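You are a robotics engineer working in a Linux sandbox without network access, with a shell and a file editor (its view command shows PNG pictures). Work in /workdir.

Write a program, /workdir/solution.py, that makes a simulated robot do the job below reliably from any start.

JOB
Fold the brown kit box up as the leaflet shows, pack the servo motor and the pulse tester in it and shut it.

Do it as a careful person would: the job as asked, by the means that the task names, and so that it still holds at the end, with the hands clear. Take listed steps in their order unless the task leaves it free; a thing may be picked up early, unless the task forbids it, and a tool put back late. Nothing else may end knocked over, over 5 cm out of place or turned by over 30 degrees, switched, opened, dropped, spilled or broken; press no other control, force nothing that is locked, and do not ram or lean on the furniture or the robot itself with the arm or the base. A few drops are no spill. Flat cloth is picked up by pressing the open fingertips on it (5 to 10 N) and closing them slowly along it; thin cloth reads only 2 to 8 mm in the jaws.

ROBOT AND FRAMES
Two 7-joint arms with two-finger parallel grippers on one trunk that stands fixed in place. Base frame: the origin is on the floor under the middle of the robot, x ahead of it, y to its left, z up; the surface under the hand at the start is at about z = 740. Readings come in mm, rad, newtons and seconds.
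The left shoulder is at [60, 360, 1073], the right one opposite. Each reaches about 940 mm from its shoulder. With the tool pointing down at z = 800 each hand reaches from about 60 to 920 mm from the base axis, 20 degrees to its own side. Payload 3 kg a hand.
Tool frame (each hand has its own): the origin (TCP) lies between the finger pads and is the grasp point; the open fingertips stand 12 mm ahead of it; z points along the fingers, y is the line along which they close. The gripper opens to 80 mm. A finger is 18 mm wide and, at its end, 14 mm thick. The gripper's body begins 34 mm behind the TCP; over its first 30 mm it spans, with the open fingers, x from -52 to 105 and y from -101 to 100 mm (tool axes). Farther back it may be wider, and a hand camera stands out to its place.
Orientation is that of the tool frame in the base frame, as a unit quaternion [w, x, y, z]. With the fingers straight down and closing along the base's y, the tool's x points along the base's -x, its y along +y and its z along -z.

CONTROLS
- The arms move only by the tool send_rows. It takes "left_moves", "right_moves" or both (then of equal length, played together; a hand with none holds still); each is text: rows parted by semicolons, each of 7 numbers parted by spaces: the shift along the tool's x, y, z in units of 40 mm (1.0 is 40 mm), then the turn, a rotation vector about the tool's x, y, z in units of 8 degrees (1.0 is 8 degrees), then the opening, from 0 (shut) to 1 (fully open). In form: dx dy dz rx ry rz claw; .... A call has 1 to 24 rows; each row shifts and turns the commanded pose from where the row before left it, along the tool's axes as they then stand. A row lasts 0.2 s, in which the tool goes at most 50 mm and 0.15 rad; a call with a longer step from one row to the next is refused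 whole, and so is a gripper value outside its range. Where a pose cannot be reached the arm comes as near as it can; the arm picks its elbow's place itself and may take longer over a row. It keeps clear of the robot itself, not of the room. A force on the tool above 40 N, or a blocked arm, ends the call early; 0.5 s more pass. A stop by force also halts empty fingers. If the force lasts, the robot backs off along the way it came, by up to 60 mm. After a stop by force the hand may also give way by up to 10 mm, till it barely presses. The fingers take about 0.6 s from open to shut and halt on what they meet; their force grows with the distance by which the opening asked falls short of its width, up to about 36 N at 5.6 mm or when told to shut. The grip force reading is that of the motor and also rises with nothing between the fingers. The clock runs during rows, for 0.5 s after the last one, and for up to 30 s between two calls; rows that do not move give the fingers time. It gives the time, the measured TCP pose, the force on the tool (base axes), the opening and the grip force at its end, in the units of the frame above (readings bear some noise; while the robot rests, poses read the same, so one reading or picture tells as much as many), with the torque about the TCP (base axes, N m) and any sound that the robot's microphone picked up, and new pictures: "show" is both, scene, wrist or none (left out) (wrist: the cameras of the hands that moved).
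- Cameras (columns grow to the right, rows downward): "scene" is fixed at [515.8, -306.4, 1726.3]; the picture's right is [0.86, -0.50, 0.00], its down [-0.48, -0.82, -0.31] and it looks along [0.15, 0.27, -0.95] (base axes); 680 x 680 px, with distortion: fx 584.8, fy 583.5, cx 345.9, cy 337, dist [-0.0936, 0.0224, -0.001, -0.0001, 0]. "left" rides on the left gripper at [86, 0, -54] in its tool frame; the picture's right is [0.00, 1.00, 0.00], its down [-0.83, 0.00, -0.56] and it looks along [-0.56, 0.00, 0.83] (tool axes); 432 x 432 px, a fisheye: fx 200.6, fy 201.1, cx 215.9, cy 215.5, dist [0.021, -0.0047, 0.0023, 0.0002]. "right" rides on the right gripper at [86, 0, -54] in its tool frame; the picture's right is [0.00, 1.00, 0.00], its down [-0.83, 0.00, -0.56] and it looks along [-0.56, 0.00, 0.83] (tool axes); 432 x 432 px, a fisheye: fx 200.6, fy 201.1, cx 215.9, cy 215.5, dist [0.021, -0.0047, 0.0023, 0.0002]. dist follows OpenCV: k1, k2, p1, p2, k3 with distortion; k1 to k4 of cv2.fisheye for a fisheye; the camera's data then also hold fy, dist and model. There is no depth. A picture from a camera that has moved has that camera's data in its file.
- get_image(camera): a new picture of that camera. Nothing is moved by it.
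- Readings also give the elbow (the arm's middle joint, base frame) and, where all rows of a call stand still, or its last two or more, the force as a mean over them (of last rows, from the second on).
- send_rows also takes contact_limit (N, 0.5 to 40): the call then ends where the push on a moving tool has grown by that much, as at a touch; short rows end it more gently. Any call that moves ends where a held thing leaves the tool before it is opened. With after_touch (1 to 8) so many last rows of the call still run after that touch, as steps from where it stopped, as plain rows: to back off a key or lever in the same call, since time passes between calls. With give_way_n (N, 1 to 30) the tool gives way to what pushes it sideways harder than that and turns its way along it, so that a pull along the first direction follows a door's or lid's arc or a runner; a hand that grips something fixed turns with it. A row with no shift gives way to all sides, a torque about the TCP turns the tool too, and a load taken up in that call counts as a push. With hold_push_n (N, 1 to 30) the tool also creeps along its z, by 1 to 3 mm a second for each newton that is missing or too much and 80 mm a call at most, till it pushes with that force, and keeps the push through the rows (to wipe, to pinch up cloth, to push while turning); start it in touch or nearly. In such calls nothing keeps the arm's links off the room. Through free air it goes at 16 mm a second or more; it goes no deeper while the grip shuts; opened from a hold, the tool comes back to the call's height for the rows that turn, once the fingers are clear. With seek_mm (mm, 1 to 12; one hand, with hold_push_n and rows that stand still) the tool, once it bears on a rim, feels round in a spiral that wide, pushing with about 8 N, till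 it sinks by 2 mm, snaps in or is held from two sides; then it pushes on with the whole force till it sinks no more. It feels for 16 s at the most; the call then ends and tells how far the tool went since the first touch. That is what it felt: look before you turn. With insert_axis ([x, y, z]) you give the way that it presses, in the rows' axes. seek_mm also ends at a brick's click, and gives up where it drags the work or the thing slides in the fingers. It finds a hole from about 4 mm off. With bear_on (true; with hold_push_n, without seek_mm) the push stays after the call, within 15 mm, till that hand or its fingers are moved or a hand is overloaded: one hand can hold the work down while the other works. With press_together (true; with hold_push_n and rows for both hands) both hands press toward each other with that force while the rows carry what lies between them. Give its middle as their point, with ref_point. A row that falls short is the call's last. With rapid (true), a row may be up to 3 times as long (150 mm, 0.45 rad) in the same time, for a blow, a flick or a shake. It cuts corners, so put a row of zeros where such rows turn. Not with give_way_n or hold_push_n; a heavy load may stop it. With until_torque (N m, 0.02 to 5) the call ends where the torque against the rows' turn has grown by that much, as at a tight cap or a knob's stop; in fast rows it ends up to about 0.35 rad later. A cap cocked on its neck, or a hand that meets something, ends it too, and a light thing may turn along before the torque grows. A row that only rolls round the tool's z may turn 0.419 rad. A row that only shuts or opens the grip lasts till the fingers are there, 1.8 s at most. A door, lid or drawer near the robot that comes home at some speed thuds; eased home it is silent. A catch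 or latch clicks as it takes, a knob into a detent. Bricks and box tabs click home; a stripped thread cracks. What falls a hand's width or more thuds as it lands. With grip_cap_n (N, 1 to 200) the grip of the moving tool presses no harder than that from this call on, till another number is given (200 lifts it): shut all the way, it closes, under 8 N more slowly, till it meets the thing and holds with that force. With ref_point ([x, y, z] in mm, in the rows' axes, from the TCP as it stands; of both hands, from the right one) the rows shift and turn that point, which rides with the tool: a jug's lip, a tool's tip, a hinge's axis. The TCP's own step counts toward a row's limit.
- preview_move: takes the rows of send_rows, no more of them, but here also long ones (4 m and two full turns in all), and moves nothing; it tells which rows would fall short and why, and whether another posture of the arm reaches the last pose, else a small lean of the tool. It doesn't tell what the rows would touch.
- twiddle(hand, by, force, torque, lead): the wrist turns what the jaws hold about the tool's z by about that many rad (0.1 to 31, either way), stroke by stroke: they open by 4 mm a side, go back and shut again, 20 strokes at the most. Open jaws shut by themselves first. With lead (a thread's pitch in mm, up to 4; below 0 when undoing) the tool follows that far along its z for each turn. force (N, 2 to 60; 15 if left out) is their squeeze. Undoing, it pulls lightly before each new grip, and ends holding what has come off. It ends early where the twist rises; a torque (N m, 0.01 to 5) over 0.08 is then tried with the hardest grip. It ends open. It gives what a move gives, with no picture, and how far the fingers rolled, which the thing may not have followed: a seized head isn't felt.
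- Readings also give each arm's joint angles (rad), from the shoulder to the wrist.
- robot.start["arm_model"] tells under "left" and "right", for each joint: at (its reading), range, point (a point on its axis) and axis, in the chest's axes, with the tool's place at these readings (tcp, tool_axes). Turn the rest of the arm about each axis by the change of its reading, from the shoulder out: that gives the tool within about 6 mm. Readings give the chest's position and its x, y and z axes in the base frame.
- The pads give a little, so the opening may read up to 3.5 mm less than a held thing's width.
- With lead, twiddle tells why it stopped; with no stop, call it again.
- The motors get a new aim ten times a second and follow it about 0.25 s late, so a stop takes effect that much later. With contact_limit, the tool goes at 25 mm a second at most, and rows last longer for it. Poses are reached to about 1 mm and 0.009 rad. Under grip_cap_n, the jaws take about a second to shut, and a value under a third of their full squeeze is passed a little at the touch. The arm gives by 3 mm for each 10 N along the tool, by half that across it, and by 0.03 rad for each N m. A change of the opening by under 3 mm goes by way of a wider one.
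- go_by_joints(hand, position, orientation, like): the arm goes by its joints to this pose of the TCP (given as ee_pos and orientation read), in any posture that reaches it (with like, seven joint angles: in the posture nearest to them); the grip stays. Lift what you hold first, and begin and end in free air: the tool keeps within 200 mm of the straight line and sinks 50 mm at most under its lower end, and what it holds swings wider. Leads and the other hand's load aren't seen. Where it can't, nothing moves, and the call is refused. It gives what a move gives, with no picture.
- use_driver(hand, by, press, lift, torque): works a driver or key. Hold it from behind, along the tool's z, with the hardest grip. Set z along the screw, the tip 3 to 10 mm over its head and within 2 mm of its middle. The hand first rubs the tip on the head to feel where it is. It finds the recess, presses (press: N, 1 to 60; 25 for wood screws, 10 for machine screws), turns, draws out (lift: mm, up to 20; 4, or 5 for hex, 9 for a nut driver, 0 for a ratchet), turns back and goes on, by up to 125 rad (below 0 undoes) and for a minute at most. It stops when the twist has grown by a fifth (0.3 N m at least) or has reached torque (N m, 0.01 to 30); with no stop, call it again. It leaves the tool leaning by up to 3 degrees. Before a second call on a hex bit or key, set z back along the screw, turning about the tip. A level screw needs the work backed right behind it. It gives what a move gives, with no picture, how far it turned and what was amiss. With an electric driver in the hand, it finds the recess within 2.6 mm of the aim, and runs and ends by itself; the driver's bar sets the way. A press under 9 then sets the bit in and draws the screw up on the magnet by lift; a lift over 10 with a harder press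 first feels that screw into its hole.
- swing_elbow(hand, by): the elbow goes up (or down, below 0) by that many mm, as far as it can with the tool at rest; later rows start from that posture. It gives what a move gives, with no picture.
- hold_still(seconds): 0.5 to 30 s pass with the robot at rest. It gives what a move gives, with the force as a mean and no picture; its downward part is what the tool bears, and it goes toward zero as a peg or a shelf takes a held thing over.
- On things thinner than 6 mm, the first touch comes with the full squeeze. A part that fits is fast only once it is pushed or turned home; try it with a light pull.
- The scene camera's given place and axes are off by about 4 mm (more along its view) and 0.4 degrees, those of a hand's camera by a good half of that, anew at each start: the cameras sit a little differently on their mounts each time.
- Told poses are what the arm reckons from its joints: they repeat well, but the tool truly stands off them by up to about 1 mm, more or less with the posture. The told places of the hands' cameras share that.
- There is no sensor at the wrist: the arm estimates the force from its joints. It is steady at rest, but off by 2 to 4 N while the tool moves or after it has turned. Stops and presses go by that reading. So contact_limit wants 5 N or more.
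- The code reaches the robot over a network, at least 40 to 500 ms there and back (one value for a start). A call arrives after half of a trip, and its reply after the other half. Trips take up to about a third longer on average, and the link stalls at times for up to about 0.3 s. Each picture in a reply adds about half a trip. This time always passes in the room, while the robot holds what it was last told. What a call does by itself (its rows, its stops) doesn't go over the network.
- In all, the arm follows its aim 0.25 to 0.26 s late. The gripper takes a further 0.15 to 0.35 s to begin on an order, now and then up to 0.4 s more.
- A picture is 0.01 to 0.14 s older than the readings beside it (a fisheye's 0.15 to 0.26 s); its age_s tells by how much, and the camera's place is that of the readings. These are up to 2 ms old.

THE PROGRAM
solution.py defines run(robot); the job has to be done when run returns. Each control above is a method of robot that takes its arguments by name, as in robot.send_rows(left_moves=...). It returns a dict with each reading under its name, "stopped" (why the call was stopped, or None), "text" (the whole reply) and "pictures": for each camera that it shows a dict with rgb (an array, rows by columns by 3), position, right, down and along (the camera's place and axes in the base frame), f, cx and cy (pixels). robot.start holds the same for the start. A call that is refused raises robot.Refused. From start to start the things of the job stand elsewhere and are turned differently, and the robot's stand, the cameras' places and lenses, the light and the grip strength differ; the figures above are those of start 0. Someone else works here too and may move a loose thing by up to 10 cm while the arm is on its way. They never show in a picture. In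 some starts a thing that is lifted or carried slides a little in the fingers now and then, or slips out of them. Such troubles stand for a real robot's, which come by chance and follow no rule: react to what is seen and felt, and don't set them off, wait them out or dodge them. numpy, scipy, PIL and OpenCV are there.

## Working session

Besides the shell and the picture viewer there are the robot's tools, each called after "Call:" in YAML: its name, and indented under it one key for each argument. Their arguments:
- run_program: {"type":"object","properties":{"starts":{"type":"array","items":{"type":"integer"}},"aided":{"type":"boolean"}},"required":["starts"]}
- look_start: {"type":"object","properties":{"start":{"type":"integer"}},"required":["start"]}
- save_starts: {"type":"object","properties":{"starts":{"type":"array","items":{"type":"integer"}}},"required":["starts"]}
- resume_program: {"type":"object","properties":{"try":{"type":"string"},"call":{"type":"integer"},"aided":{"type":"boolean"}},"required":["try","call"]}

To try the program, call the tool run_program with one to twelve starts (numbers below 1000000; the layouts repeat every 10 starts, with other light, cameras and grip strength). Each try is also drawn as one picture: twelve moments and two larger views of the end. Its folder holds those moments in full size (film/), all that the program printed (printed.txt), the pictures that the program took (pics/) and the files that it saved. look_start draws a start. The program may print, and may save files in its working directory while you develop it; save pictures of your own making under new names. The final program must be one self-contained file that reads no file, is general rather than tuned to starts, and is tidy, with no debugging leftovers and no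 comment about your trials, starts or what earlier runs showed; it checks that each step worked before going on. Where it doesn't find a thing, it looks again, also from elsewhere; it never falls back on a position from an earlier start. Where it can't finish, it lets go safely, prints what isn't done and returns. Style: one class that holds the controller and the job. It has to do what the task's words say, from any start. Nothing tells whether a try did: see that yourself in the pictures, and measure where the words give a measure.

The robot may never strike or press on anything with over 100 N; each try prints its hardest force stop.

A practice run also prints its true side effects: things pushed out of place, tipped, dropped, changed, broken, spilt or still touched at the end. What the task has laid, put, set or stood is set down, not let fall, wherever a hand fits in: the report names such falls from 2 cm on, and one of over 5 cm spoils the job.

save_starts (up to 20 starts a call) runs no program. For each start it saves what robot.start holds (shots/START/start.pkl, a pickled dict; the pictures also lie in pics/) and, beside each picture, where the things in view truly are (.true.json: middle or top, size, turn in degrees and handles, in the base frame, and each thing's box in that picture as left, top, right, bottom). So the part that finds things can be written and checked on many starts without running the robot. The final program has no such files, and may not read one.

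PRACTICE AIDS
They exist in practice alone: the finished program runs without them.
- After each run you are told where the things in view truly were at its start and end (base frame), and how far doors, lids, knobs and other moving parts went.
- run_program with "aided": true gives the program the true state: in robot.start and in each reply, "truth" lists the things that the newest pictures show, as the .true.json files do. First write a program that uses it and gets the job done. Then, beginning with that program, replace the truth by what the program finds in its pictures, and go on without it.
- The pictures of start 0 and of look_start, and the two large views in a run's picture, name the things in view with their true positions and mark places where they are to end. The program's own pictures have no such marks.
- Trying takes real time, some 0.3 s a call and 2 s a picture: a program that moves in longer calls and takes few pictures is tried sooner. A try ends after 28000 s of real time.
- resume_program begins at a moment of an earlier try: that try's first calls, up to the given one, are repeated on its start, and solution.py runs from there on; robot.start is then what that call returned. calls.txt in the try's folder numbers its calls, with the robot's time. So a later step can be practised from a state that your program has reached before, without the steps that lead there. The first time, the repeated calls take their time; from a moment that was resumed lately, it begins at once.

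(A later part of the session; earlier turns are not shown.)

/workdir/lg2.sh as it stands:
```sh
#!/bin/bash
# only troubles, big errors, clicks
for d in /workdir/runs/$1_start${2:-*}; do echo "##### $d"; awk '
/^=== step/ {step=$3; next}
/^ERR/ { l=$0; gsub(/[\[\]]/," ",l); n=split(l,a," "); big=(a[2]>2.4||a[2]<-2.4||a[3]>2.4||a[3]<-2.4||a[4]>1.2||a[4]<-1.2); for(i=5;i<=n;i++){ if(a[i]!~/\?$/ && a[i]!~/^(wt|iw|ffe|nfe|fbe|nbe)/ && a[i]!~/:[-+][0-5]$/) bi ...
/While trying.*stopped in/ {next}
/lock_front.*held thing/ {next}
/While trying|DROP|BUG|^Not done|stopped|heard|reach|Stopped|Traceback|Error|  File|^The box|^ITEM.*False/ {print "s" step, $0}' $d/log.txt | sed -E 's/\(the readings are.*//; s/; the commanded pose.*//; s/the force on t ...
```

Call:
run_program:
  starts: [50,51,52,53,54,55,56,57,58,59]
  aided: true

```text
start 50: the program ran to its end; ended at 874 s after 417 calls; force stops 0; side effects: none; picture: runs/043_start50/film.png
truly, at the start (base frame, mm): brown kit box middle [680.0, -113.0, 741.0], turned 177.0 degrees; servo motor middle [675.0, 140.0, 750.0], turned 103.0 degrees; brown kit box inside top [680.0, -115.0, 743.0], turned 177.0 degrees; pulse tester middle [881.0, 118.0, 750.0], turned -160.0 degrees; clogged carbon filter middle [660.0, 310.0, 754.0], turned -99.0 degrees; brown kit box right back ear middle [569.0, -218.0, 741.0], turned to 0.0 degrees (shut 90.0, open 0.0); brown kit box right lid wing middle [574.0, -328.0, 741.0], turned to 0.0 degrees (shut 90.0, open 0.0); brown kit box right side middle [574.0, -108.0, 741.0], turned to 0.0 degrees (shut 90.0, open 0.0); white knob nut middle [800.0, 415.0, 823.0], turned -90.0 degrees; brown kit box back wall middle [675.0, -224.0, 741.0], turned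 to -0.0 degrees (shut 90.0, open 0.0); brown kit box lid middle [670.0, -329.0, 741.0], turned to 0.0 degrees (shut 90.0, open 0.0); brown kit box inner wall middle [687.0, 52.0, 741.0], turned to 0.0 degrees (shut 90.0, open 0.0); absorber grille middle [800.0, 490.0, 822.0], turned -90.0 degrees; brown kit box right front ear middle [579.0, 4.0, 741.0], turned to -0.0 degrees (shut 90.0, open 0.0); brown kit box wall top middle [686.0, 25.0, 741.0], turned to -0.0 degrees (shut 90.0, open 0.0); brown kit box lid flap middle [666.0, -430.0, 741.0], turned to 0.0 degrees (shut 90.0, open 0.0)
truly, at the end (base frame, mm): brown kit box inside top [646.0, -44.0, 743.0], turned -180.0 degrees; clogged carbon filter middle [660.0, 310.0, 754.0], turned -99.0 degrees; absorber grille middle [800.0, 490.0, 822.0], turned -90.0 degrees; brown kit box back wall middle [647.0, -130.0, 766.0], turned to 87.5 degrees (shut 90.0, open 0.0); smoke absorber middle [800.0, 490.0, 783.0], turned -90.0 degrees; brown kit box right lid wing middle [571.0, -47.0, 769.0], turned to 95.7 degrees (shut 90.0, open 0.0); brown kit box right side middle [565.0, -43.0, 766.0], turned to 90.4 degrees (shut 90.0, open 0.0); brown kit box lid middle [646.0, -50.0, 787.0], turned to 94.0 degrees (shut 90.0, open 0.0)
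truly, parts that move: brown kit box right back ear turns from 90 (shut) to 0 (open) degrees: 0 at the start, -28 to 162.1 on the way, 89.4 at the end; brown kit box right lid wing turns from 90 (shut) to 0 (open) degrees: 0 at the start, 0 to 172 on the way, 95.7 at the end; brown kit box right side turns from 90 (shut) to 0 (open) degrees: 0 at the start, 0 to 147.1 on the way, 90.4 at the end; brown kit box back wall turns from 90 (shut) to 0 (open) degrees: -0 at the start, -1.7 to 90.5 on the way, 87.5 at the end; brown kit box lid turns from 90 (shut) to 0 (open) degrees: 0 at the start, -0.7 to 94.1 on the way, 94 at the end; brown kit box inner wall turns from 90 (shut) to 0 (open) degrees: 0 at the start, 0 to 121.3 on the way, 103.2 at the end; brown kit box right front ear turns from 90 (shut) to 0 (open) degrees: -0 at the start, -28 to 157.4 on the way, 89.6 at the end; brown kit box wall top turns from 90 (shut) to 0 (open) degrees: -0 at the start, -0.2 to 80.6 on the way, 75.9 at the end

start 51: the program ran to its end; ended at 804 s after 362 calls; force stops 0; side effects: none; picture: runs/043_start51/film.png
truly, at the start (base frame, mm): brown kit box middle [742.0, -58.0, 741.0], turned -178.0 degrees; servo motor middle [632.0, 201.0, 750.0], turned 151.0 degrees; brown kit box inside top [742.0, -59.0, 743.0], turned -178.0 degrees; pulse tester middle [740.0, 195.0, 750.0], turned -61.0 degrees; brown kit box right back ear middle [641.0, -172.0, 741.0], turned to 0.0 degrees (shut 90.0, open 0.0); brown kit box right lid wing middle [655.0, -281.0, 741.0], turned to 0.0 degrees (shut 90.0, open 0.0); clogged carbon filter middle [660.0, 360.0, 754.0], turned -99.0 degrees; brown kit box right side middle [636.0, -62.0, 741.0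], turned to 0.0 degrees (shut 90.0, open 0.0); brown kit box right front ear middle [632.0, 51.0, 741.0], turned to -0.0 degrees (shut 90.0, open 0.0); brown kit box back wall middle [746.0, -168.0, 741.0], turned to -0.0 degrees (shut 90.0, open 0.0); brown kit box inner wall middle [735.0, 107.0, 741.0], turned to 0.0 degrees (shut 90.0, open 0.0); brown kit box lid middle [750.0, -274.0, 741.0], turned to 0.0 degrees (shut 90.0, open 0.0); brown kit box wall top middle [736.0, 80.0, 741.0], turned to -0.0 degrees (shut 90.0, open 0.0); brown kit box front wall middle [737.0, 53.0, 741.0], turned to -0.0 degrees (shut 90.0, open 0.0); brown kit box lid flap middle [754.0, -374.0, 741.0], turned to 0.0 degrees (shut 90.0, open 0.0); white knob nut middle [800.0, 465.0, 823.0], turned -90.0 degrees
truly, at the end (base frame, mm): brown kit box middle [647.0, -46.0, 741.0], turned 180.0 degrees; clogged carbon filter middle [660.0, 360.0, 754.0], turned -99.0 degrees; white knob nut middle [800.0, 465.0, 823.0], turned -90.0 degrees; brown kit box back wall middle [647.0, -133.0, 766.0], turned to 87.0 degrees (shut 90.0, open 0.0); absorber grille middle [800.0, 540.0, 822.0], turned -90.0 degrees; smoke absorber middle [800.0, 540.0, 783.0], turned -90.0 degrees; brown kit box right lid wing middle [572.0, -49.0, 777.0], turned to 95.3 degrees (shut 90.0, open 0.0); brown kit box right side middle [566.0, -45.0, 766.0], turned to 90.7 degrees (shut 90.0, open 0.0); brown kit box lid middle [647.0, -53.0, 795.0], turned to 88.8 degrees (shut 90.0, open 0.0)
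truly, parts that move: brown kit box right back ear turns from 90 (shut) to 0 (open) degrees: 0 at the start, -27.8 to 166.1 on the way, 89.4 at the end; brown kit box right lid wing turns from 90 (shut) to 0 (open) degrees: 0 at the start, 0 to 172 on the way, 95.3 at the end; brown kit box right side turns from 90 (shut) to 0 (open) degrees: 0 at the start, 0 to 146.7 on the way, 90.7 at the end; brown kit box right front ear turns from 90 (shut) to 0 (open) degrees: -0 at the start, -27.9 to 156.9 on the way, 89.6 at the end; brown kit box back wall turns from 90 (shut) to 0 (open) degrees: -0 at the start, -1.7 to 90.5 on the way, 87 at the end; brown kit box inner wall turns from 90 (shut) to 0 (open) degrees: 0 at the start, 0 to 122 on the way, 102.3 at the end; brown kit box lid turns from 90 (shut) to 0 (open) degrees: 0 at the start, -0.8 to 88.9 on the way, 88.8 at the end; brown kit box wall top turns from 90 (shut) to 0 (open) degrees: -0 at the start, -0.2 to 81 on the way, 76.6 at the end

start 52: the program ran to its end; ended at 927 s after 430 calls; force stops 0; side effects: none; picture: runs/043_start52/film.png
truly, at the start (base frame, mm): brown kit box middle [663.0, -180.0, 741.0], turned 175.0 degrees; servo motor middle [893.0, -98.0, 750.0], turned 45.0 degrees; brown kit box inside top [662.0, -182.0, 743.0], turned 175.0 degrees; pulse tester middle [853.0, 9.0, 750.0], turned 151.0 degrees; clogged carbon filter middle [660.0, 160.0, 754.0], turned -99.0 degrees; white knob nut middle [800.0, 265.0, 823.0], turned -90.0 degrees; absorber grille middle [800.0, 340.0, 822.0], turned -90.0 degrees; brown kit box right lid wing middle [547.0, -390.0, 741.0], turned to 0.0 degrees (shut 90.0, open 0.0); brown kit box right back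 ear middle [547.0, -280.0, 741.0], turned to 0.0 degrees (shut 90.0, open 0.0); brown kit box lid middle [642.0, -396.0, 741.0], turned to 0.0 degrees (shut 90.0, open 0.0); brown kit box back wall middle [652.0, -291.0, 741.0], turned to -0.0 degrees (shut 90.0, open 0.0); smoke absorber middle [800.0, 340.0, 783.0], turned -90.0 degrees; white knob nut middle [800.0, 415.0, 823.0], turned -90.0 degrees; brown kit box inner wall middle [678.0, -16.0, 741.0], turned to 0.0 degrees (shut 90.0, open 0.0); brown kit box lid flap middle [633.0, -496.0, 741.0], turned to 0.0 degrees (shut 90.0, open 0.0); brown kit box right side middle [557.0, -170.0, 741.0], turned to -0.0 degrees (shut 90.0, open 0.0)
truly, at the end (base frame, mm): brown kit box middle [649.0, -37.0, 741.0], turned 180.0 degrees; brown kit box inside top [649.0, -38.0, 743.0], turned 180.0 degrees; absorber grille middle [800.0, 340.0, 822.0], turned -90.0 degrees; white knob nut middle [800.0, 265.0, 823.0], turned -90.0 degrees; clogged carbon filter middle [660.0, 160.0, 754.0], turned -99.0 degrees; brown kit box back wall middle [648.0, -124.0, 766.0], turned to 87.5 degrees (shut 90.0, open 0.0); smoke absorber middle [800.0, 340.0, 783.0], turned -90.0 degrees; brown kit box right lid wing middle [573.0, -41.0, 769.0], turned to 95.2 degrees (shut 90.0, open 0.0); brown kit box right side middle [567.0, -36.0, 766.0], turned to 90.6 degrees (shut 90.0, open 0.0); brown kit box wall top middle [649.0, 47.0, 790.0], turned to 78.8 degrees (shut 90.0, open 0.0); brown kit box lid middle [649.0, -44.0, 788.0], turned to 93.7 degrees (shut 90.0, open 0.0)
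truly, parts that move: brown kit box right lid wing turns from 90 (shut) to 0 (open) degrees: 0 at the start, 0 to 172 on the way, 95.2 at the end; brown kit box right back ear turns from 90 (shut) to 0 (open) degrees: 0 at the start, -28.7 to 162.1 on the way, 89.5 at the end; brown kit box lid turns from 90 (shut) to 0 (open) degrees: 0 at the start, -0.8 to 93.7 on the way, 93.7 at the end; brown kit box back wall turns from 90 (shut) to 0 (open) degrees: -0 at the start, -1.8 to 90.5 on the way, 87.5 at the end; brown kit box inner wall turns from 90 (shut) to 0 (open) degrees: 0 at the start, 0 to 121.1 on the way, 100.2 at the end; brown kit box lid flap turns from 90 (shut) to 0 (open) degrees: 0 at the start, 0 to 91.3 on the way, 85.9 at the end; brown kit box right side turns from 90 (shut) to 0 (open) degrees: -0 at the start, -0 to 147.3 on the way, 90.6 at the end; brown kit box left back ear turns from 90 (shut) to 0 (open) degrees: 0 at the start, -27.9 to 165.2 on the way, 89.6 at the end

start 53: the program ran to its end; ended at 114 s after 51 calls; force stops 0; side effects: none; picture: runs/043_start53/film.png
truly, at the start (base frame, mm): brown kit box middle [671.0, 14.0, 741.0], turned -167.0 degrees; servo motor middle [756.0, 218.0, 750.0], turned -95.0 degrees; brown kit box inside top [671.0, 12.0, 743.0], turned -167.0 degrees; pulse tester middle [882.0, 136.0, 750.0], turned -103.0 degrees; brown kit box right back ear middle [592.0, -117.0, 741.0], turned to 0.0 degrees (shut 90.0, open 0.0); brown kit box right lid wing middle [625.0, -221.0, 741.0], turned to 0.0 degrees (shut 90.0, open 0.0); brown kit box right side middle [568.0, -9.0, 741.0], turned to 0.0 degrees (shut 90.0, open 0.0); brown kit box inner wall middle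 [635.0, 175.0, 741.0], turned to 0.0 degrees (shut 90.0, open 0.0); brown kit box lid middle [718.0, -197.0, 741.0], turned to 0.0 degrees (shut 90.0, open 0.0); brown kit box back wall middle [695.0, -94.0, 741.0], turned to -0.0 degrees (shut 90.0, open 0.0); brown kit box wall top middle [641.0, 149.0, 741.0], turned to -0.0 degrees (shut 90.0, open 0.0); clogged carbon filter middle [660.0, 410.0, 754.0], turned -99.0 degrees; brown kit box right front ear middle [543.0, 101.0, 741.0], turned to -0.0 degrees (shut 90.0, open 0.0); brown kit box front wall middle [647.0, 122.0, 741.0], turned to -0.0 degrees (shut 90.0, open 0.0); brown kit box lid flap middle [740.0, -296.0, 741.0], turned to 0.0 degrees (shut 90.0, open 0.0); brown kit box left front ear middle [749.0, 146.0, 741.0], turned to -0.0 degrees (shut 90.0, open 0.0)
truly, at the end (base frame, mm): brown kit box middle [580.0, -124.0, 741.0], turned 179.0 degrees; servo motor middle [756.0, 218.0, 750.0], turned -95.0 degrees; brown kit box inside top [580.0, -126.0, 743.0], turned 179.0 degrees; pulse tester middle [882.0, 136.0, 750.0], turned -103.0 degrees; brown kit box left front ear middle [673.0, -14.0, 764.0], turned to -11.3 degrees (shut 90.0, open 0.0); brown kit box wall top middle [582.0, 14.0, 742.0], turned to -0.1 degrees (shut 90.0, open 0.0); brown kit box inner wall middle [582.0, 41.0, 742.0], turned to 0.1 degrees (shut 90.0, open 0.0); brown kit box front wall middle [582.0, -13.0, 742.0], turned to 0.0 degrees (shut 90.0, open 0.0); brown kit box right front ear middle [476.0, -10.0, 742.0], turned to 0.0 degrees (shut 90.0, open 0.0); brown kit box left side middle [666.0, -125.0, 765.0], turned to 80.1 degrees (shut 90.0, open 0.0); brown kit box left back ear middle [669.0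, -235.0, 764.0], turned to -11.3 degrees (shut 90.0, open 0.0); brown kit box right side middle [474.0, -123.0, 742.0], turned to 0.0 degrees (shut 90.0, open 0.0); brown kit box back wall middle [579.0, -235.0, 741.0], turned to -0.0 degrees (shut 90.0, open 0.0); brown kit box lid middle [577.0, -340.0, 742.0], turned to 0.0 degrees (shut 90.0, open 0.0); brown kit box left lid wing middle [673.0, -345.0, 742.0], turned to -0.0 degrees (shut 90.0, open 0.0); brown kit box right back ear middle [473.0, -233.0, 742.0], turned to 0.1 degrees (shut 90.0, open 0.0)
truly, parts that move: brown kit box right back ear turns from 90 (shut) to 0 (open) degrees: 0 at the start, 0 to 0.1 on the way, 0.1 at the end; brown kit box right lid wing turns from 90 (shut) to 0 (open) degrees: 0 at the start, 0 to 0 on the way, -0 at the end; brown kit box right side turns from 90 (shut) to 0 (open) degrees: 0 at the start, 0 to 0 on the way, 0 at the end; brown kit box inner wall turns from 90 (shut) to 0 (open) degrees: 0 at the start, 0 to 0.1 on the way, 0.1 at the end; brown kit box lid turns from 90 (shut) to 0 (open) degrees: 0 at the start, -0.7 to 0.1 on the way, 0 at the end; brown kit box back wall turns from 90 (shut) to 0 (open) degrees: -0 at the start, -1.6 to 0.1 on the way, -0 at the end; brown kit box wall top turns from 90 (shut) to 0 (open) degrees: -0 at the start, -0.1 to -0 on the way, -0.1 at the end; brown kit box right front ear turns from 90 (shut) to 0 (open) degrees: -0 at the start, -0 to -0 on the way, 0 at the end

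start 54: the program ran to its end; ended at 816 s after 382 calls; force stops 0; side effects: kb servo was dropped, not set down; servo motor was let fall 5 cm into its place; picture: runs/043_start54/film.png
truly, at the start (base frame, mm): brown kit box middle [750.0, -248.0, 741.0], turned -177.0 degrees; servo motor middle [620.0, 98.0, 750.0], turned -50.0 degrees; brown kit box inside top [750.0, -250.0, 743.0], turned -177.0 degrees; pulse tester middle [769.0, 0.0, 750.0], turned -99.0 degrees; clogged carbon filter middle [660.0, 260.0, 754.0], turned -99.0 degrees; brown kit box right side middle [645.0, -254.0, 741.0], turned to 0.0 degrees (shut 90.0, open 0.0); brown kit box right back ear middle [651.0, -364.0, 741.0], turned to 0.0 degrees (shut 90.0, open 0.0); brown kit box right front ear middle [639.0, -142.0, 741.0], turned to -0.0 degrees (shut 90.0, open 0.0); brown kit box right lid wing middle [667.0, -473.0, 741.0], turned to 0.0 degrees (shut 90.0, open 0.0); brown kit box inner wall middle [741.0, -83.0, 741.0], turned to 0.0 degrees (shut 90.0, open 0.0); white knob nut middle [800.0, 365.0, 823.0], turned -90.0 degrees; brown kit box wall top middle [743.0, -110.0, 741.0], turned to -0.0 degrees (shut 90.0, open 0.0); brown kit box back wall middle [756.0, -359.0, 741.0], turned to -0.0 degrees (shut 90.0, open 0.0); brown kit box front wall middle [744.0, -138.0, 741.0], turned to -0.0 degrees (shut 90.0, open 0.0); brown kit box lid middle [762.0, -464.0, 741.0], turned to 0.0 degrees (shut 90.0, open 0.0); absorber grille middle [800.0, 440.0, 822.0], turned -90.0 degrees
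truly, at the end (base frame, mm): brown kit box middle [647.0, -38.0, 741.0], turned 180.0 degrees; brown kit box inside top [647.0, -40.0, 743.0], turned 180.0 degrees; clogged carbon filter middle [660.0, 260.0, 754.0], turned -99.0 degrees; white knob nut middle [800.0, 365.0, 823.0], turned -90.0 degrees; absorber grille middle [800.0, 440.0, 822.0], turned -90.0 degrees; white knob nut middle [800.0, 515.0, 823.0], turned -90.0 degrees; brown kit box back wall middle [647.0, -126.0, 766.0], turned to 87.5 degrees (shut 90.0, open 0.0); smoke absorber middle [800.0, 440.0, 783.0], turned -90.0 degrees; brown kit box right lid wing middle [572.0, -42.0, 768.0], turned to 95.4 degrees (shut 90.0, open 0.0); brown kit box right side middle [565.0, -38.0, 766.0], turned to 90.2 degrees (shut 90.0, open 0.0); brown kit box wall top middle [647.0, 45.0, 790.0], turned to 77.3 degrees (shut 90.0, open 0.0); brown kit box lid middle [647.0, -45.0, 787.0], turned to 94.3 degrees (shut 90.0, open 0.0)
truly, parts that move: brown kit box right side turns from 90 (shut) to 0 (open) degrees: 0 at the start, 0 to 145.8 on the way, 90.2 at the end; brown kit box right back ear turns from 90 (shut) to 0 (open) degrees: 0 at the start, -25.4 to 166.9 on the way, 89.4 at the end; brown kit box right front ear turns from 90 (shut) to 0 (open) degrees: -0 at the start, -25.5 to 160.3 on the way, 89.6 at the end; brown kit box right lid wing turns from 90 (shut) to 0 (open) degrees: 0 at the start, 0 to 172 on the way, 95.4 at the end; brown kit box inner wall turns from 90 (shut) to 0 (open) degrees: 0 at the start, 0 to 121.7 on the way, 101.6 at the end; brown kit box wall top turns from 90 (shut) to 0 (open) degrees: -0 at the start, -0.2 to 81.5 on the way, 77.3 at the end; brown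 kit box back wall turns from 90 (shut) to 0 (open) degrees: -0 at the start, -1.7 to 90.5 on the way, 87.5 at the end; brown kit box front wall turns from 90 (shut) to 0 (open) degrees: -0 at the start, -0 to 93.7 on the way, 89.6 at the end

start 55: the program ran to its end; ended at 699 s after 299 calls; force stops 0; side effects: kb tester was dropped, not set down; servo motor was let fall 4 cm into its place; pulse tester was let fall 5 cm into its place; picture: runs/043_start55/film.png
truly, at the start (base frame, mm): brown kit box middle [709.0, -165.0, 741.0], turned -174.0 degrees; servo motor middle [801.0, 134.0, 750.0], turned 85.0 degrees; brown kit box inside top [709.0, -167.0, 743.0], turned -174.0 degrees; pulse tester middle [710.0, 130.0, 750.0], turned -145.0 degrees; clogged carbon filter middle [710.0, 310.0, 754.0], turned -99.0 degrees; brown kit box right lid wing middle [636.0, -393.0, 741.0], turned to 0.0 degrees (shut 90.0, open 0.0); brown kit box right back ear middle [615.0, -285.0, 741.0], turned to 0.0 degrees (shut 90.0, open 0.0); brown kit box inner wall middle [693.0, -1.0, 741.0], turned to 0.0 degrees (shut 90.0, open 0.0); white knob nut middle [850.0, 415.0, 823.0], turned -90.0 degrees; brown kit box lid middle [730.0, -381.0, 741.0], turned to 0.0 degrees (shut 90.0, open 0.0); brown kit box back wall middle [720.0, -276.0, 741.0], turned to -0.0 degrees (shut 90.0, open 0.0); brown kit box wall top middle [695.0, -28.0, 741.0], turned to -0.0 degrees (shut 90.0, open 0.0); brown kit box right side middle [604.0, -176.0, 741.0], turned to 0.0 degrees (shut 90.0, open 0.0); brown kit box front wall middle [698.0, -55.0, 741.0], turned to -0.0 degrees (shut 90.0, open 0.0); brown kit box lid flap middle [740.0, -481.0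, 741.0], turned to 0.0 degrees (shut 90.0, open 0.0); brown kit box right front ear middle [593.0, -64.0, 741.0], turned to -0.0 degrees (shut 90.0, open 0.0)
truly, at the end (base frame, mm): brown kit box middle [697.0, 14.0, 741.0], turned 180.0 degrees; brown kit box inside top [697.0, 13.0, 743.0], turned 180.0 degrees; clogged carbon filter middle [710.0, 310.0, 754.0], turned -99.0 degrees; white knob nut middle [850.0, 415.0, 823.0], turned -90.0 degrees; absorber grille middle [850.0, 490.0, 822.0], turned -90.0 degrees; brown kit box wall top middle [698.0, 98.0, 790.0], turned to 78.3 degrees (shut 90.0, open 0.0); brown kit box front wall middle [698.0, 101.0, 766.0], turned to 89.5 degrees (shut 90.0, open 0.0); brown kit box inner wall middle [698.0, 94.0, 767.0], turned to 100.7 degrees (shut 90.0, open 0.0); brown kit box lid flap middle [698.0, 89.0, 767.0], turned to 86.2 degrees (shut 90.0, open 0.0)
truly, parts that move: brown kit box right lid wing turns from 90 (shut) to 0 (open) degrees: 0 at the start, 0 to 172 on the way, 95.8 at the end; brown kit box right back ear turns from 90 (shut) to 0 (open) degrees: 0 at the start, -27.9 to 166.8 on the way, 89.5 at the end; brown kit box inner wall turns from 90 (shut) to 0 (open) degrees: 0 at the start, 0 to 121.3 on the way, 100.7 at the end; brown kit box lid turns from 90 (shut) to 0 (open) degrees: 0 at the start, -0.8 to 93.5 on the way, 93.5 at the end; brown kit box back wall turns from 90 (shut) to 0 (open) degrees: -0 at the start, -1.8 to 90.5 on the way, 87.5 at the end; brown kit box wall top turns from 90 (shut) to 0 (open) degrees: -0 at the start, -0.2 to 80.7 on the way, 78.3 at the end; brown kit box right side turns from 90 (shut) to 0 (open) degrees: 0 at the start, 0 to 146.8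 on the way, 91 at the end; brown kit box front wall turns from 90 (shut) to 0 (open) degrees: -0 at the start, -0 to 93.3 on the way, 89.5 at the end

start 56: the program ran to its end; ended at 846 s after 388 calls; force stops 0; side effects: none; picture: runs/043_start56/film.png
truly, at the start (base frame, mm): brown kit box middle [738.0, -176.0, 741.0], turned 173.0 degrees; servo motor middle [603.0, 4.0, 750.0], turned -48.0 degrees; brown kit box inside top [738.0, -178.0, 743.0], turned 173.0 degrees; pulse tester middle [651.0, 122.0, 750.0], turned 85.0 degrees; clogged carbon filter middle [660.0, 310.0, 754.0], turned -99.0 degrees; brown kit box right back ear middle [620.0, -272.0, 741.0], turned to 0.0 degrees (shut 90.0, open 0.0); white knob nut middle [800.0, 415.0, 823.0], turned -90.0 degrees; brown kit box right lid wing middle [615.0, -381.0, 741.0], turned to 0.0 degrees (shut 90.0, open 0.0); brown kit box right side middle [634.0, -162.0, 741.0], turned to 0.0 degrees (shut 90.0, open 0.0); brown kit box back wall middle [724.0, -286.0, 741.0], turned to -0.0 degrees (shut 90.0, open 0.0); brown kit box inner wall middle [760.0, -12.0, 741.0], turned to 0.0 degrees (shut 90.0, open 0.0); brown kit box right front ear middle [648.0, -51.0, 741.0], turned to -0.0 degrees (shut 90.0, open 0.0); brown kit box lid middle [711.0, -390.0, 741.0], turned to 0.0 degrees (shut 90.0, open 0.0); absorber grille middle [800.0, 490.0, 822.0], turned -90.0 degrees; brown kit box wall top middle [756.0, -39.0, 741.0], turned to -0.0 degrees (shut 90.0, open 0.0); brown kit box front wall middle [753.0, -66.0, 741.0], turned to -0.0 degrees (shut 90.0, open 0.0)
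truly, at the end (base frame, mm): brown kit box inside top [648.0, -37.0, 743.0], turned -180.0 degrees; clogged carbon filter middle [660.0, 310.0, 754.0], turned -99.0 degrees; white knob nut middle [800.0, 415.0, 823.0], turned -90.0 degrees; absorber grille middle [800.0, 490.0, 822.0], turned -90.0 degrees; brown kit box back wall middle [648.0, -123.0, 766.0], turned to 87.5 degrees (shut 90.0, open 0.0); smoke absorber middle [800.0, 490.0, 783.0], turned -90.0 degrees; brown kit box right lid wing middle [573.0, -40.0, 769.0], turned to 95.8 degrees (shut 90.0, open 0.0); brown kit box wall top middle [648.0, 48.0, 790.0], turned to 75.9 degrees (shut 90.0, open 0.0); brown kit box right side middle [567.0, -36.0, 766.0], turned to 90.8 degrees (shut 90.0, open 0.0)
truly, parts that move: brown kit box right back ear turns from 90 (shut) to 0 (open) degrees: 0 at the start, -29.3 to 162.4 on the way, 89.5 at the end; brown kit box right lid wing turns from 90 (shut) to 0 (open) degrees: 0 at the start, 0 to 172 on the way, 95.8 at the end; brown kit box right side turns from 90 (shut) to 0 (open) degrees: 0 at the start, 0 to 147.4 on the way, 90.8 at the end; brown kit box back wall turns from 90 (shut) to 0 (open) degrees: -0 at the start, -1.8 to 90.5 on the way, 87.5 at the end; brown kit box inner wall turns from 90 (shut) to 0 (open) degrees: 0 at the start, 0 to 121.5 on the way, 103 at the end; brown kit box right front ear turns from 90 (shut) to 0 (open) degrees: -0 at the start, -29.3 to 156.5 on the way, 89.6 at the end; brown kit box lid turns from 90 (shut) to 0 (open) degrees: 0 at the start, -0.9 to 93.6 on the way, 93.6 at the end; brown kit box wall top turns from 90 (shut) to 0 (open) degrees: -0 at the start, -0.2 to 80.5 on the way, 75.9 at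 the end

start 57: the program ran to its end; ended at 853 s after 374 calls; force stops 0; side effects: none; picture: runs/043_start57/film.png
truly, at the start (base frame, mm): brown kit box middle [712.0, 0.0, 741.0], turned -164.0 degrees; servo motor middle [734.0, 214.0, 750.0], turned 170.0 degrees; brown kit box inside top [712.0, -2.0, 743.0], turned -164.0 degrees; pulse tester middle [828.0, 304.0, 750.0], turned 115.0 degrees; brown kit box right back ear middle [641.0, -136.0, 741.0], turned to 0.0 degrees (shut 90.0, open 0.0); brown kit box right side middle [610.0, -30.0, 741.0], turned to -0.0 degrees (shut 90.0, open 0.0); brown kit box right lid wing middle [681.0, -238.0, 741.0], turned to 0.0 degrees (shut 90.0, open 0.0); clogged carbon filter middle [660.0, 410.0, 754.0], turned -99.0 degrees; brown kit box back wall middle [742.0, -107.0, 741.0], turned to -0.0 degrees (shut 90.0, open 0.0); brown kit box lid middle [772.0, -208.0, 741.0], turned to 0.0 degrees (shut 90.0, open 0.0); brown kit box right front ear middle [579.0, 78.0, 741.0], turned to -0.0 degrees (shut 90.0, open 0.0); white knob nut middle [800.0, 515.0, 823.0], turned -90.0 degrees; brown kit box front wall middle [681.0, 106.0, 741.0], turned to -0.0 degrees (shut 90.0, open 0.0); brown kit box lid flap middle [800.0, -305.0, 741.0], turned to 0.0 degrees (shut 90.0, open 0.0); brown kit box inner wall middle [666.0, 158.0, 741.0], turned to 0.0 degrees (shut 90.0, open 0.0); brown kit box left back ear middle [844.0, -77.0, 742.0], turned to 0.0 degrees (shut 90.0, open 0.0)
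truly, at the end (base frame, mm): clogged carbon filter middle [660.0, 410.0, 754.0], turned -99.0 degrees; white knob nut middle [800.0, 515.0, 823.0], turned -90.0 degrees; brown kit box back wall middle [647.0, -125.0, 766.0], turned to 87.5 degrees (shut 90.0, open 0.0); absorber grille middle [800.0, 590.0, 822.0], turned -90.0 degrees; brown kit box right side middle [566.0, -37.0, 766.0], turned to 91.6 degrees (shut 90.0, open 0.0); brown kit box wall top middle [647.0, 47.0, 790.0], turned to 77.3 degrees (shut 90.0, open 0.0); smoke absorber middle [800.0, 590.0, 783.0], turned -90.0 degrees; brown kit box lid middle [647.0, -44.0, 787.0], turned to 94.1 degrees (shut 90.0, open 0.0)
truly, parts that move: brown kit box right back ear turns from 90 (shut) to 0 (open) degrees: 0 at the start, -28.4 to 162.7 on the way, 89.5 at the end; brown kit box right side turns from 90 (shut) to 0 (open) degrees: -0 at the start, -0 to 147.2 on the way, 91.6 at the end; brown kit box right lid wing turns from 90 (shut) to 0 (open) degrees: 0 at the start, 0 to 172 on the way, 95.9 at the end; brown kit box back wall turns from 90 (shut) to 0 (open) degrees: -0 at the start, -1.8 to 90.5 on the way, 87.5 at the end; brown kit box lid turns from 90 (shut) to 0 (open) degrees: 0 at the start, -0.8 to 94.1 on the way, 94.1 at the end; brown kit box right front ear turns from 90 (shut) to 0 (open) degrees: -0 at the start, -28.4 to 158 on the way, 89.6 at the end; brown kit box front wall turns from 90 (shut) to 0 (open) degrees: -0 at the start, -0 to 93.3 on the way, 89.6 at the end; brown kit box lid flap turns from 90 (shut) to 0 (open) degrees: 0 at the start, 0 to 91.3 on the way, 85.6 at the end

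start 58: the program ran to its end; ended at 805 s after 357 calls; force stops 0; side effects: none; picture: runs/043_start58/film.png
truly, at the start (base frame, mm): brown kit box middle [666.0, -11.0, 741.0], turned -178.0 degrees; servo motor middle [846.0, 310.0, 750.0], turned 101.0 degrees; brown kit box inside top [666.0, -13.0, 743.0], turned -178.0 degrees; pulse tester middle [815.0, 200.0, 750.0], turned -75.0 degrees; brown kit box right back ear middle [565.0, -126.0, 741.0], turned to 0.0 degrees (shut 90.0, open 0.0); brown kit box right lid wing middle [579.0, -235.0, 741.0], turned to 0.0 degrees (shut 90.0, open 0.0); brown kit box back wall middle [671.0, -122.0, 741.0], turned to -0.0 degrees (shut 90.0, open 0.0); brown kit box right side middle [561.0, -16.0, 741.0], turned to 0.0 degrees (shut 90.0, open 0.0); brown kit box lid middle [675.0, -228.0, 741.0], turned to 0.0 degrees (shut 90.0, open 0.0); clogged carbon filter middle [660.0, 410.0, 754.0], turned -99.0 degrees; brown kit box inner wall middle [660.0, 154.0, 741.0], turned to 0.0 degrees (shut 90.0, open 0.0); brown kit box left back ear middle [776.0, -117.0, 741.0], turned to 0.0 degrees (shut 90.0, open 0.0); brown kit box lid flap middle [679.0, -328.0, 741.0], turned to 0.0 degrees (shut 90.0, open 0.0); brown kit box left lid wing middle [771.0, -227.0, 741.0], turned to 0.0 degrees (shut 90.0, open 0.0); brown kit box wall top middle [661.0, 127.0, 741.0], turned to -0.0 degrees (shut 90.0, open 0.0); brown kit box right front ear middle [556.0, 97.0, 741.0], turned to -0.0 degrees (shut 90.0, open 0.0)
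truly, at the end (base frame, mm): brown kit box middle [570.0, -40.0, 741.0], turned -179.0 degrees; servo motor middle [641.0, 26.0, 801.0], turned 87.0 degrees; brown kit box inside top [570.0, -41.0, 743.0], turned -179.0 degrees; pulse tester middle [572.0, -12.0, 752.0], turned -90.0 degrees; brown kit box wall top middle [568.0, 44.0, 790.0], turned to 78.8 degrees (shut 90.0, open 0.0); brown kit box inner wall middle [569.0, 40.0, 767.0], turned to 100.2 degrees (shut 90.0, open 0.0); brown kit box front wall middle [568.0, 47.0, 766.0], turned to 89.5 degrees (shut 90.0, open 0.0); brown kit box right side middle [488.0, -41.0, 766.0], turned to 88.7 degrees (shut 90.0, open 0.0); brown kit box left side middle [652.0, -39.0, 766.0], turned to 88.8 degrees (shut 90.0, open 0.0); brown kit box right back ear middle [516.0, -126.0, 766.0], turned to 84.7 degrees (shut 90.0, open 0.0); brown kit box left back ear middle [626.0, -125.0, 766.0], turned to 84.4 degrees (shut 90.0, open 0.0); brown kit box lid flap middle [573.0, -268.0, 914.0], turned to 45.0 degrees (shut 90.0, open 0.0); brown kit box back wall middle [571.0, -146.0, 755.0], turned to 35.0 degrees (shut 90.0, open 0.0); brown kit box right lid wing middle [497.0, -207.0, 846.0], turned to 95.9 degrees (shut 90.0, open 0.0); brown kit box left lid wing middle [647.0, -204.0, 846.0], turned to 95.6 degrees (shut 90.0, open 0.0); brown kit box lid middle [572.0, -218.0, 832.0], turned to 15.4 degrees (shut 90.0, open 0.0)
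truly, parts that move: brown kit box right back ear turns from 90 (shut) to 0 (open) degrees: 0 at the start, -25.8 to 165.3 on the way, 84.7 at the end; brown kit box right lid wing turns from 90 (shut) to 0 (open) degrees: 0 at the start, 0 to 172 on the way, 95.9 at the end; brown kit box back wall turns from 90 (shut) to 0 (open) degrees: -0 at the start, -1.8 to 90.5 on the way, 35 at the end; brown kit box right side turns from 90 (shut) to 0 (open) degrees: 0 at the start, 0 to 145.9 on the way, 88.7 at the end; brown kit box lid turns from 90 (shut) to 0 (open) degrees: 0 at the start, -0.9 to 43.4 on the way, 15.4 at the end; brown kit box inner wall turns from 90 (shut) to 0 (open) degrees: 0 at the start, 0 to 121.4 on the way, 100.2 at the end; brown kit box left back ear turns from 90 (shut) to 0 (open) degrees: 0 at the start, -23.8 to 161.8 on the way, 84.4 at the end; brown kit box lid flap turns from 90 (shut) to 0 (open) degrees: 0 at the start, 0 to 45.2 on the way, 45 at the end

start 59: the program ran to its end; ended at 938 s after 425 calls; force stops 0; side effects: none; picture: runs/043_start59/film.png
truly, at the start (base frame, mm): brown kit box middle [713.0, -223.0, 741.0], turned -167.0 degrees; servo motor middle [677.0, 26.0, 750.0], turned -173.0 degrees; brown kit box inside top [714.0, -225.0, 743.0], turned -167.0 degrees; pulse tester middle [802.0, 63.0, 750.0], turned 172.0 degrees; brown kit box right side middle [610.0, -247.0, 741.0], turned to 0.0 degrees (shut 90.0, open 0.0); brown kit box right back ear middle [636.0, -354.0, 741.0], turned to 0.0 degrees (shut 90.0, open 0.0); brown kit box right front ear middle [585.0, -138.0, 741.0], turned to -0.0 degrees (shut 90.0, open 0.0); brown kit box right lid wing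 middle [670.0, -459.0, 741.0], turned to 0.0 degrees (shut 90.0, open 0.0); brown kit box back wall middle [738.0, -331.0, 741.0], turned to -0.0 degrees (shut 90.0, open 0.0); brown kit box front wall middle [688.0, -115.0, 741.0], turned to -0.0 degrees (shut 90.0, open 0.0); brown kit box wall top middle [682.0, -89.0, 741.0], turned to -0.0 degrees (shut 90.0, open 0.0); brown kit box inner wall middle [676.0, -62.0, 741.0], turned to 0.0 degrees (shut 90.0, open 0.0); white knob nut middle [800.0, 515.0, 823.0], turned -90.0 degrees
truly, at the end (base frame, mm): brown kit box inside top [647.0, -56.0, 743.0], turned -179.0 degrees; clogged carbon filter middle [660.0, 260.0, 754.0], turned -99.0 degrees; absorber grille middle [800.0, 440.0, 822.0], turned -90.0 degrees; brown kit box back wall middle [647.0, -142.0, 766.0], turned to 87.4 degrees (shut 90.0, open 0.0); smoke absorber middle [800.0, 440.0, 783.0], turned -90.0 degrees; brown kit box right lid wing middle [571.0, -59.0, 770.0], turned to 95.2 degrees (shut 90.0, open 0.0); brown kit box right side middle [566.0, -55.0, 766.0], turned to 91.2 degrees (shut 90.0, open 0.0); brown kit box lid middle [647.0, -61.0, 789.0], turned to 93.2 degrees (shut 90.0, open 0.0)
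truly, parts that move: brown kit box right side turns from 90 (shut) to 0 (open) degrees: 0 at the start, 0 to 147.2 on the way, 91.2 at the end; brown kit box right back ear turns from 90 (shut) to 0 (open) degrees: 0 at the start, -28.5 to 167.3 on the way, 89.5 at the end; brown kit box right front ear turns from 90 (shut) to 0 (open) degrees: -0 at the start, -28.6 to 158.4 on the way, 89.6 at the end; brown kit box right lid wing turns from 90 (shut) to 0 (open) degrees: 0 at the start, 0 to 172 on the way, 95.2 at the end; brown kit box back wall turns from 90 (shut) to 0 (open) degrees: -0 at the start, -1.7 to 90.5 on the way, 87.4 at the end; brown kit box front wall turns from 90 (shut) to 0 (open) degrees: -0 at the start, -0 to 93.4 on the way, 89.6 at the end; brown kit box wall top turns from 90 (shut) to 0 (open) degrees: -0 at the start, -0.2 to 81 on the way, 76.9 at the end; brown kit box inner wall turns from 90 (shut) to 0 (open) degrees: 0 at the start, 0 to 121.8 on the way, 102 at the end
```

```bash
cd /workdir; ./lg2.sh 043 '*' 170 | head -120; tail -30 runs/043_start53/log.txt | cut -c1-220
```

```text
##### /workdir/runs/043_start50
s6   [183 t=346] lock_front>grip l[659.2 -35.5 758.1] F[ 2.8 -1.2 23.4] o10 cap2 heard: click, click
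s15 DROP servo motor (50, 55, 30, 66)
s15 While trying to pack the servo motor: dropped on purpose
s15 ITEM servo motor False [677.6 140.  106. ]  truth [623.  12. 104.] tilt 0
s16 DROP pulse tester (0, 95, 0, 66)
s16 While trying to pack the pulse tester: dropped on purpose
s16 While trying to pack the pulse tester: the fingers came down on something
s16 While trying to pack the pulse tester: the fingers came down on something
s19 The box is folded, packed and shut.
##### /workdir/runs/043_start51
s6   [137 t=297] lock_front>grip l[620.1 -42.9 757.8] F[ 2.6 -0.1 25.9] o11 cap2 heard: click, click
s15 DROP servo motor (10, 83, 0, 66)
s15 While trying to pack the servo motor: dropped on purpose
s16 DROP pulse tester (56, -30, 90, 66)
s16 While trying to pack the pulse tester: dropped on purpose
s16 ITEM pulse tester False [736.9 216.2 120. ]  truth [618. -67.   0.] tilt 0
s16 While trying to pack the pulse tester: the fingers came down on something
s19 The box is folded, packed and shut.
##### /workdir/runs/043_start52
s1 ITEM servo motor False None  truth [893. -98.  45.] tilt 0
s6   [128 t=275] lock_front>bear l[620.4 -39.6 757.5] F[ 3.4  3.1 23.7] o11 heard: click, click
s6 ITEM servo motor False [ 896.3 -101.9   37. ]  truth [893. -98.  45.] tilt 0
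s15 DROP servo motor (81, 20, 0, 66)
s15 While trying to pack the servo motor: dropped on purpose
s16 DROP pulse tester (30, 62, 60, 66)
s16 While trying to pack the pulse tester: dropped on purpose
s16   [352 t=750] pack>set_down l[607.8 -40.9 824.2] F[-1.1 -1.2  1. ] o0 stopped in row 7 (left hand): the held thing left the tool
s19 The box is folded, packed and shut.
##### /workdir/runs/043_start53
s2   [43 t=94] fold_near>approach r[ 499.2 -211.1  902.5] F[1.5 0.4 1.8] o80 right hand out of reach, approached as far as the arm can: row 6 (row 6: the arm would meet t
s2 While trying to fold the near side: right hand out of reach, approached as far as the arm can: row 6 (row 6: the arm would meet the other arm; short by 35.0 mm and 0.0
s2   [49 t=112] press>approach l[596.4  18.7 935.8] F[3.6 1.7 0.9] o80 left hand out of reach, approached as far as the arm can: row 19 (row 19: joint 7 at its end (1 is 
s2 While trying to fold the near side: left hand out of reach, approached as far as the arm can: row 19 (row 19: joint 7 at its end (1 is at the shoulder); short by 8.0 m
s2   [50 t=113] hover>fly l[596.4  18.7 935.9] F[3.7 1.  0.4] o80 r[ 619.6 -260.5 1012.2] F[-0.3  2.  -0.6] o80 left hand out of reach, approached as far as the arm can: 
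s2 While trying to fold the near side: left hand out of reach, approached as far as the arm can: row 1 (row 1: joint 7 at its end (1 is at the shoulder); short by 2.0 mm 
s2   [51 t=114] hover>fly l[596.4  18.7 935.9] F[3.9 1.  0.2] o80 r[ 619.6 -260.6 1012.2] F[-0.6  1.7 -0.2] o80 left hand out of reach, approached as far as the arm can: 
s2 While trying to fold the box: left hand out of reach, approached as far as the arm can: row 1 (row 1: joint 7 at its end (1 is at the shoulder); short by 2.0 mm and 0.
s2 Not done: fold the box, pack the servo motor and the pulse tester, shut the box, push it onto the table, see that it has stayed shut, move the hands clear.
##### /workdir/runs/043_start54
s6   [170 t=356] lock_front>bear l[622.4 -40.4 757.3] F[ 0.5  3.4 27.8] o10 heard: click, click
s15 DROP servo motor (45, 68, 0, 66)
s15 While trying to pack the servo motor: dropped on purpose
s16 DROP pulse tester (81, 40, 0, 66)
s16 While trying to pack the pulse tester: dropped on purpose
s16 ITEM pulse tester False [760.1  57.5  80. ]  truth [654.   3. -90.] tilt 1
s19 The box is folded, packed and shut.
##### /workdir/runs/043_start55
s6   [143 t=328] lock_front>bear l[669.6  11.4 757.7] F[ 4.4  4.5 26. ] o10 heard: click, click
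s15 DROP pulse tester (20, 75, 0, 66)
s15 While trying to pack the pulse tester: dropped on purpose
s16 DROP servo motor (0, 20, 20, 66)
s16 While trying to pack the servo motor: dropped on purpose
s19 The box is folded, packed and shut.
##### /workdir/runs/043_start56
s6   [152 t=326] lock_front>grip l[622.5 -41.5 757.8] F[ 4.8 -3.1 26.5] o10 cap5 heard: click, click
s15 DROP pulse tester (40, 88, 80, 66)
s15 While trying to pack the pulse tester: dropped on purpose
s15 While trying to pack the pulse tester: the pulse tester is not between the fingers
s16 DROP servo motor (20, 74, 45, 66)
s16 While trying to pack the servo motor: dropped on purpose
s18 ERR [ 0.6 -0.8  0.1] ffe:-4 nfe:-5 fbe:-6? nbe:-4? wt:-10 iw:-16 lid:-4 flap:-20 
s19 The box is folded, packed and shut.
##### /workdir/runs/043_start57
s6   [141 t=316] lock_front>bear l[620.3 -41.1 757.4] F[-0.3 -0.6 28.5] o11 heard: click, click
s15 DROP servo motor (100, 30, 0, 66)
s15 While trying to pack the servo motor: dropped on purpose
s16   [290 t=657]  l[753.6 205.  824.4] F[-1.1 -3.5  1.4] o11 stopped in row 8 (left hand): the held thing left the tool
s16 DROP pulse tester (40, 50, -40, 66)
s16 While trying to pack the pulse tester: dropped on purpose
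s16 ITEM pulse tester False [823.1 297.8 121. ]  truth [631.   2.  60.] tilt 90
s18 ERR [ 0.8  1.  -0.1] ffe:-4 nfe:-4 fbe:-6? nbe:-5? iw:-28 lid:-6 
s19 The box is folded, packed and shut.
##### /workdir/runs/043_start58
s6   [127 t=284] lock_front>bear l[623.1 -42.7 757.9] F[ 5.   2.1 26.8] o10 heard: click, click
s14 ITEM servo motor False [861.3 312.3  12. ]  truth [846. 310. 101.] tilt 0
s15 DROP pulse tester (95, 0, 0, 66)
s15 While trying to pack the pulse tester: dropped on purpose
s16 DROP servo motor (72, 70, 0, 66)
s16 While trying to pack the servo motor: dropped on purpose
s16 ITEM servo motor False [816.9 312.  104. ]  truth [640.  28.  87.] tilt 5
s16 While trying to pack the servo motor: the fingers came down on something
s16 While trying to pack the servo motor: the fingers came down on something
s16 While trying to pack the servo motor: the fingers came down on something
s16 While trying to pack the servo motor: the fingers came down on something
s16 While trying to pack the servo motor: the fingers came down on something
s16 While trying to pack the servo motor and the pulse tester: could not pack the servo motor
s16 Not done: pack the servo motor and the pulse tester, shut the box, push it onto the table, see that it has stayed shut, move the hands clear.
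##### /workdir/runs/043_start59
s6   [143 t=313] lock_front>bear l[620.1 -42.2 757.8] F[ 0.6  1.1 29. ] o11 heard: click, click
s15 DROP servo motor (-40, 60, 0, 66)
s15 While trying to pack the servo motor: dropped on purpose
s16 DROP pulse tester (60, 80, 45, 66)
s16 While trying to pack the pulse tester: dropped on purpose
s16 ITEM pulse tester False [762.4  76.3 171. ]  truth [633.  39. 135.] tilt 6
s16 ITEM pulse tester False [623.1  79.1 139. ]  truth [633.  45. 134.] tilt 14
s16 While trying to pack the pulse tester: the fingers came down on something
s16 While trying to pack the pulse tester: the pulse tester is not between the fingers
s18 ERR [-0.4 -1.3 -0.5] ffe:-4 nfe:-5 fbe:-7? nbe:-4? wt:-19 iw:-5 flap:-21 
s19 The box is folded, packed and shut.
  [36 t=79] fly>rise l[552.5 -64.  902.6] F[-0.3 -0.4  0.3] o80 r[ 639.1 -184.   902.1] F[-1.7 -1.5  0. ] o80 
  [37 t=81] hover>fly l[627.8 -49.8 901.9] F[-2.3 -0.5  0.5] o80 r[ 626.4 -330.8  902.2] F[-0.1  0.2  0.6] o80 
  [38 t=82] hover>snap l[627.8 -49.9 901.8] F[-2.6 -0.5  0.4] o80 r[ 626.2 -330.3  902.2] F[-0.1  0.1 -0.4] o80 
BOX [ 581.1 -125.3   -0.9] fs=82 ffe=-11 fbe=-11 cpu 1.7
ERR [ 1.1 -1.3  0.1]  
=== step 2 at call 38: fold the near side
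  [39 t=88] press>approach l[587.2 -27.6 806.6] F[-3.2 -0.7 -0.3] o80 
  [40 t=90] press>approach l[587.2 -28.1 761.2] F[-1.8 -1.5  0.6] o80 
  [41 t=91] fold_side>press l[587.2 -27.6 755.5] F[-2.7  1.3  8.7] o80 
  [42 t=92] press>bear l[587.2 -27.6 755.4] F[-1.3  0.  19.2] o80 
  [43 t=94] fold_near>approach r[ 499.2 -211.1  902.5] F[1.5 0.4 1.8] o80 right hand out of reach, approached as far as the arm can: row 6 (row 6: the arm would meet the other arm; short by 35.0 mm and 0.07 rad)
While trying to fold the near side: right hand out of reach, approached as far as the arm can: row 6 (row 6: the arm would meet the other arm; short by 35.0 mm and 0.07 rad)
  [44 t=96] let_go>rise l[584.9 -26.3 902. ] F[-2.8 -1.  -1. ] o80 
  [45 t=100] hover>fly l[542.4 -49.4 902.2] F[-1.6  0.4  0.3] o80 r[ 537.4 -330.4  901.6] F[ 1.2  0.  -0.2] o80 
  [46 t=101] hover>snap l[542.4 -49.4 902.3] F[-2.1  0.3  0.6] o80 r[ 537.4 -330.3  901.6] F[ 0.2  0.6 -0.2] o80 
BOX [ 580.3 -124.9   -0.9] fs=82 ns=4 ffe=-11 nfe=-6 fbe=-11 nbe=-3 cpu 1.7
ERR [ 0.3 -0.9  0.1] ns:+4 nfe:-6 
  [47 t=106] survey>fly l[ 620.2  129.5 1012.5] F[ 1.4  0.  -1.4] o80 r[ 619.7 -260.3 1012.2] F[-0.2  1.   0.3] o80 
  [48 t=108] survey>snap l[ 620.1  129.3 1012.5] F[ 1.3  0.4 -1.6] o80 r[ 619.6 -260.5 1012.2] F[ 0.1  2.1 -0.3] o80 
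ITEM servo motor True [753.7 216.9  95. ]  truth [756. 218. -95.] tilt 0
ITEM pulse tester True [882.7 135.   77. ]  truth [ 882.  136. -103.] tilt 0
== set the servo motor aside
== set the pulse tester aside
  [49 t=112] press>approach l[596.4  18.7 935.8] F[3.6 1.7 0.9] o80 left hand out of reach, approached as far as the arm can: row 19 (row 19: joint 7 at its end (1 is at the shoulder); short by 8.0 mm and 0.122 rad)
While trying to fold the near side: left hand out of reach, approached as far as the arm can: row 19 (row 19: joint 7 at its end (1 is at the shoulder); short by 8.0 mm and 0.122 rad)
  [50 t=113] hover>fly l[596.4  18.7 935.9] F[3.7 1.  0.4] o80 r[ 619.6 -260.5 1012.2] F[-0.3  2.  -0.6] o80 left hand out of reach, approached as far as the arm can: row 1 (row 1: joint 7 at its end (1 is at the shoulde
While trying to fold the near side: left hand out of reach, approached as far as the arm can: row 1 (row 1: joint 7 at its end (1 is at the shoulder); short by 2.0 mm and 0.122 rad)
  [51 t=114] hover>fly l[596.4  18.7 935.9] F[3.9 1.  0.2] o80 r[ 619.6 -260.6 1012.2] F[-0.6  1.7 -0.2] o80 left hand out of reach, approached as far as the arm can: row 1 (row 1: joint 7 at its end (1 is at the shoulde
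While trying to fold the box: left hand out of reach, approached as far as the arm can: row 1 (row 1: joint 7 at its end (1 is at the shoulder); short by 2.0 mm and 0.122 rad)
Not done: fold the box, pack the servo motor and the pulse tester, shut the box, push it onto the table, see that it has stayed shut, move the hands clear.
```

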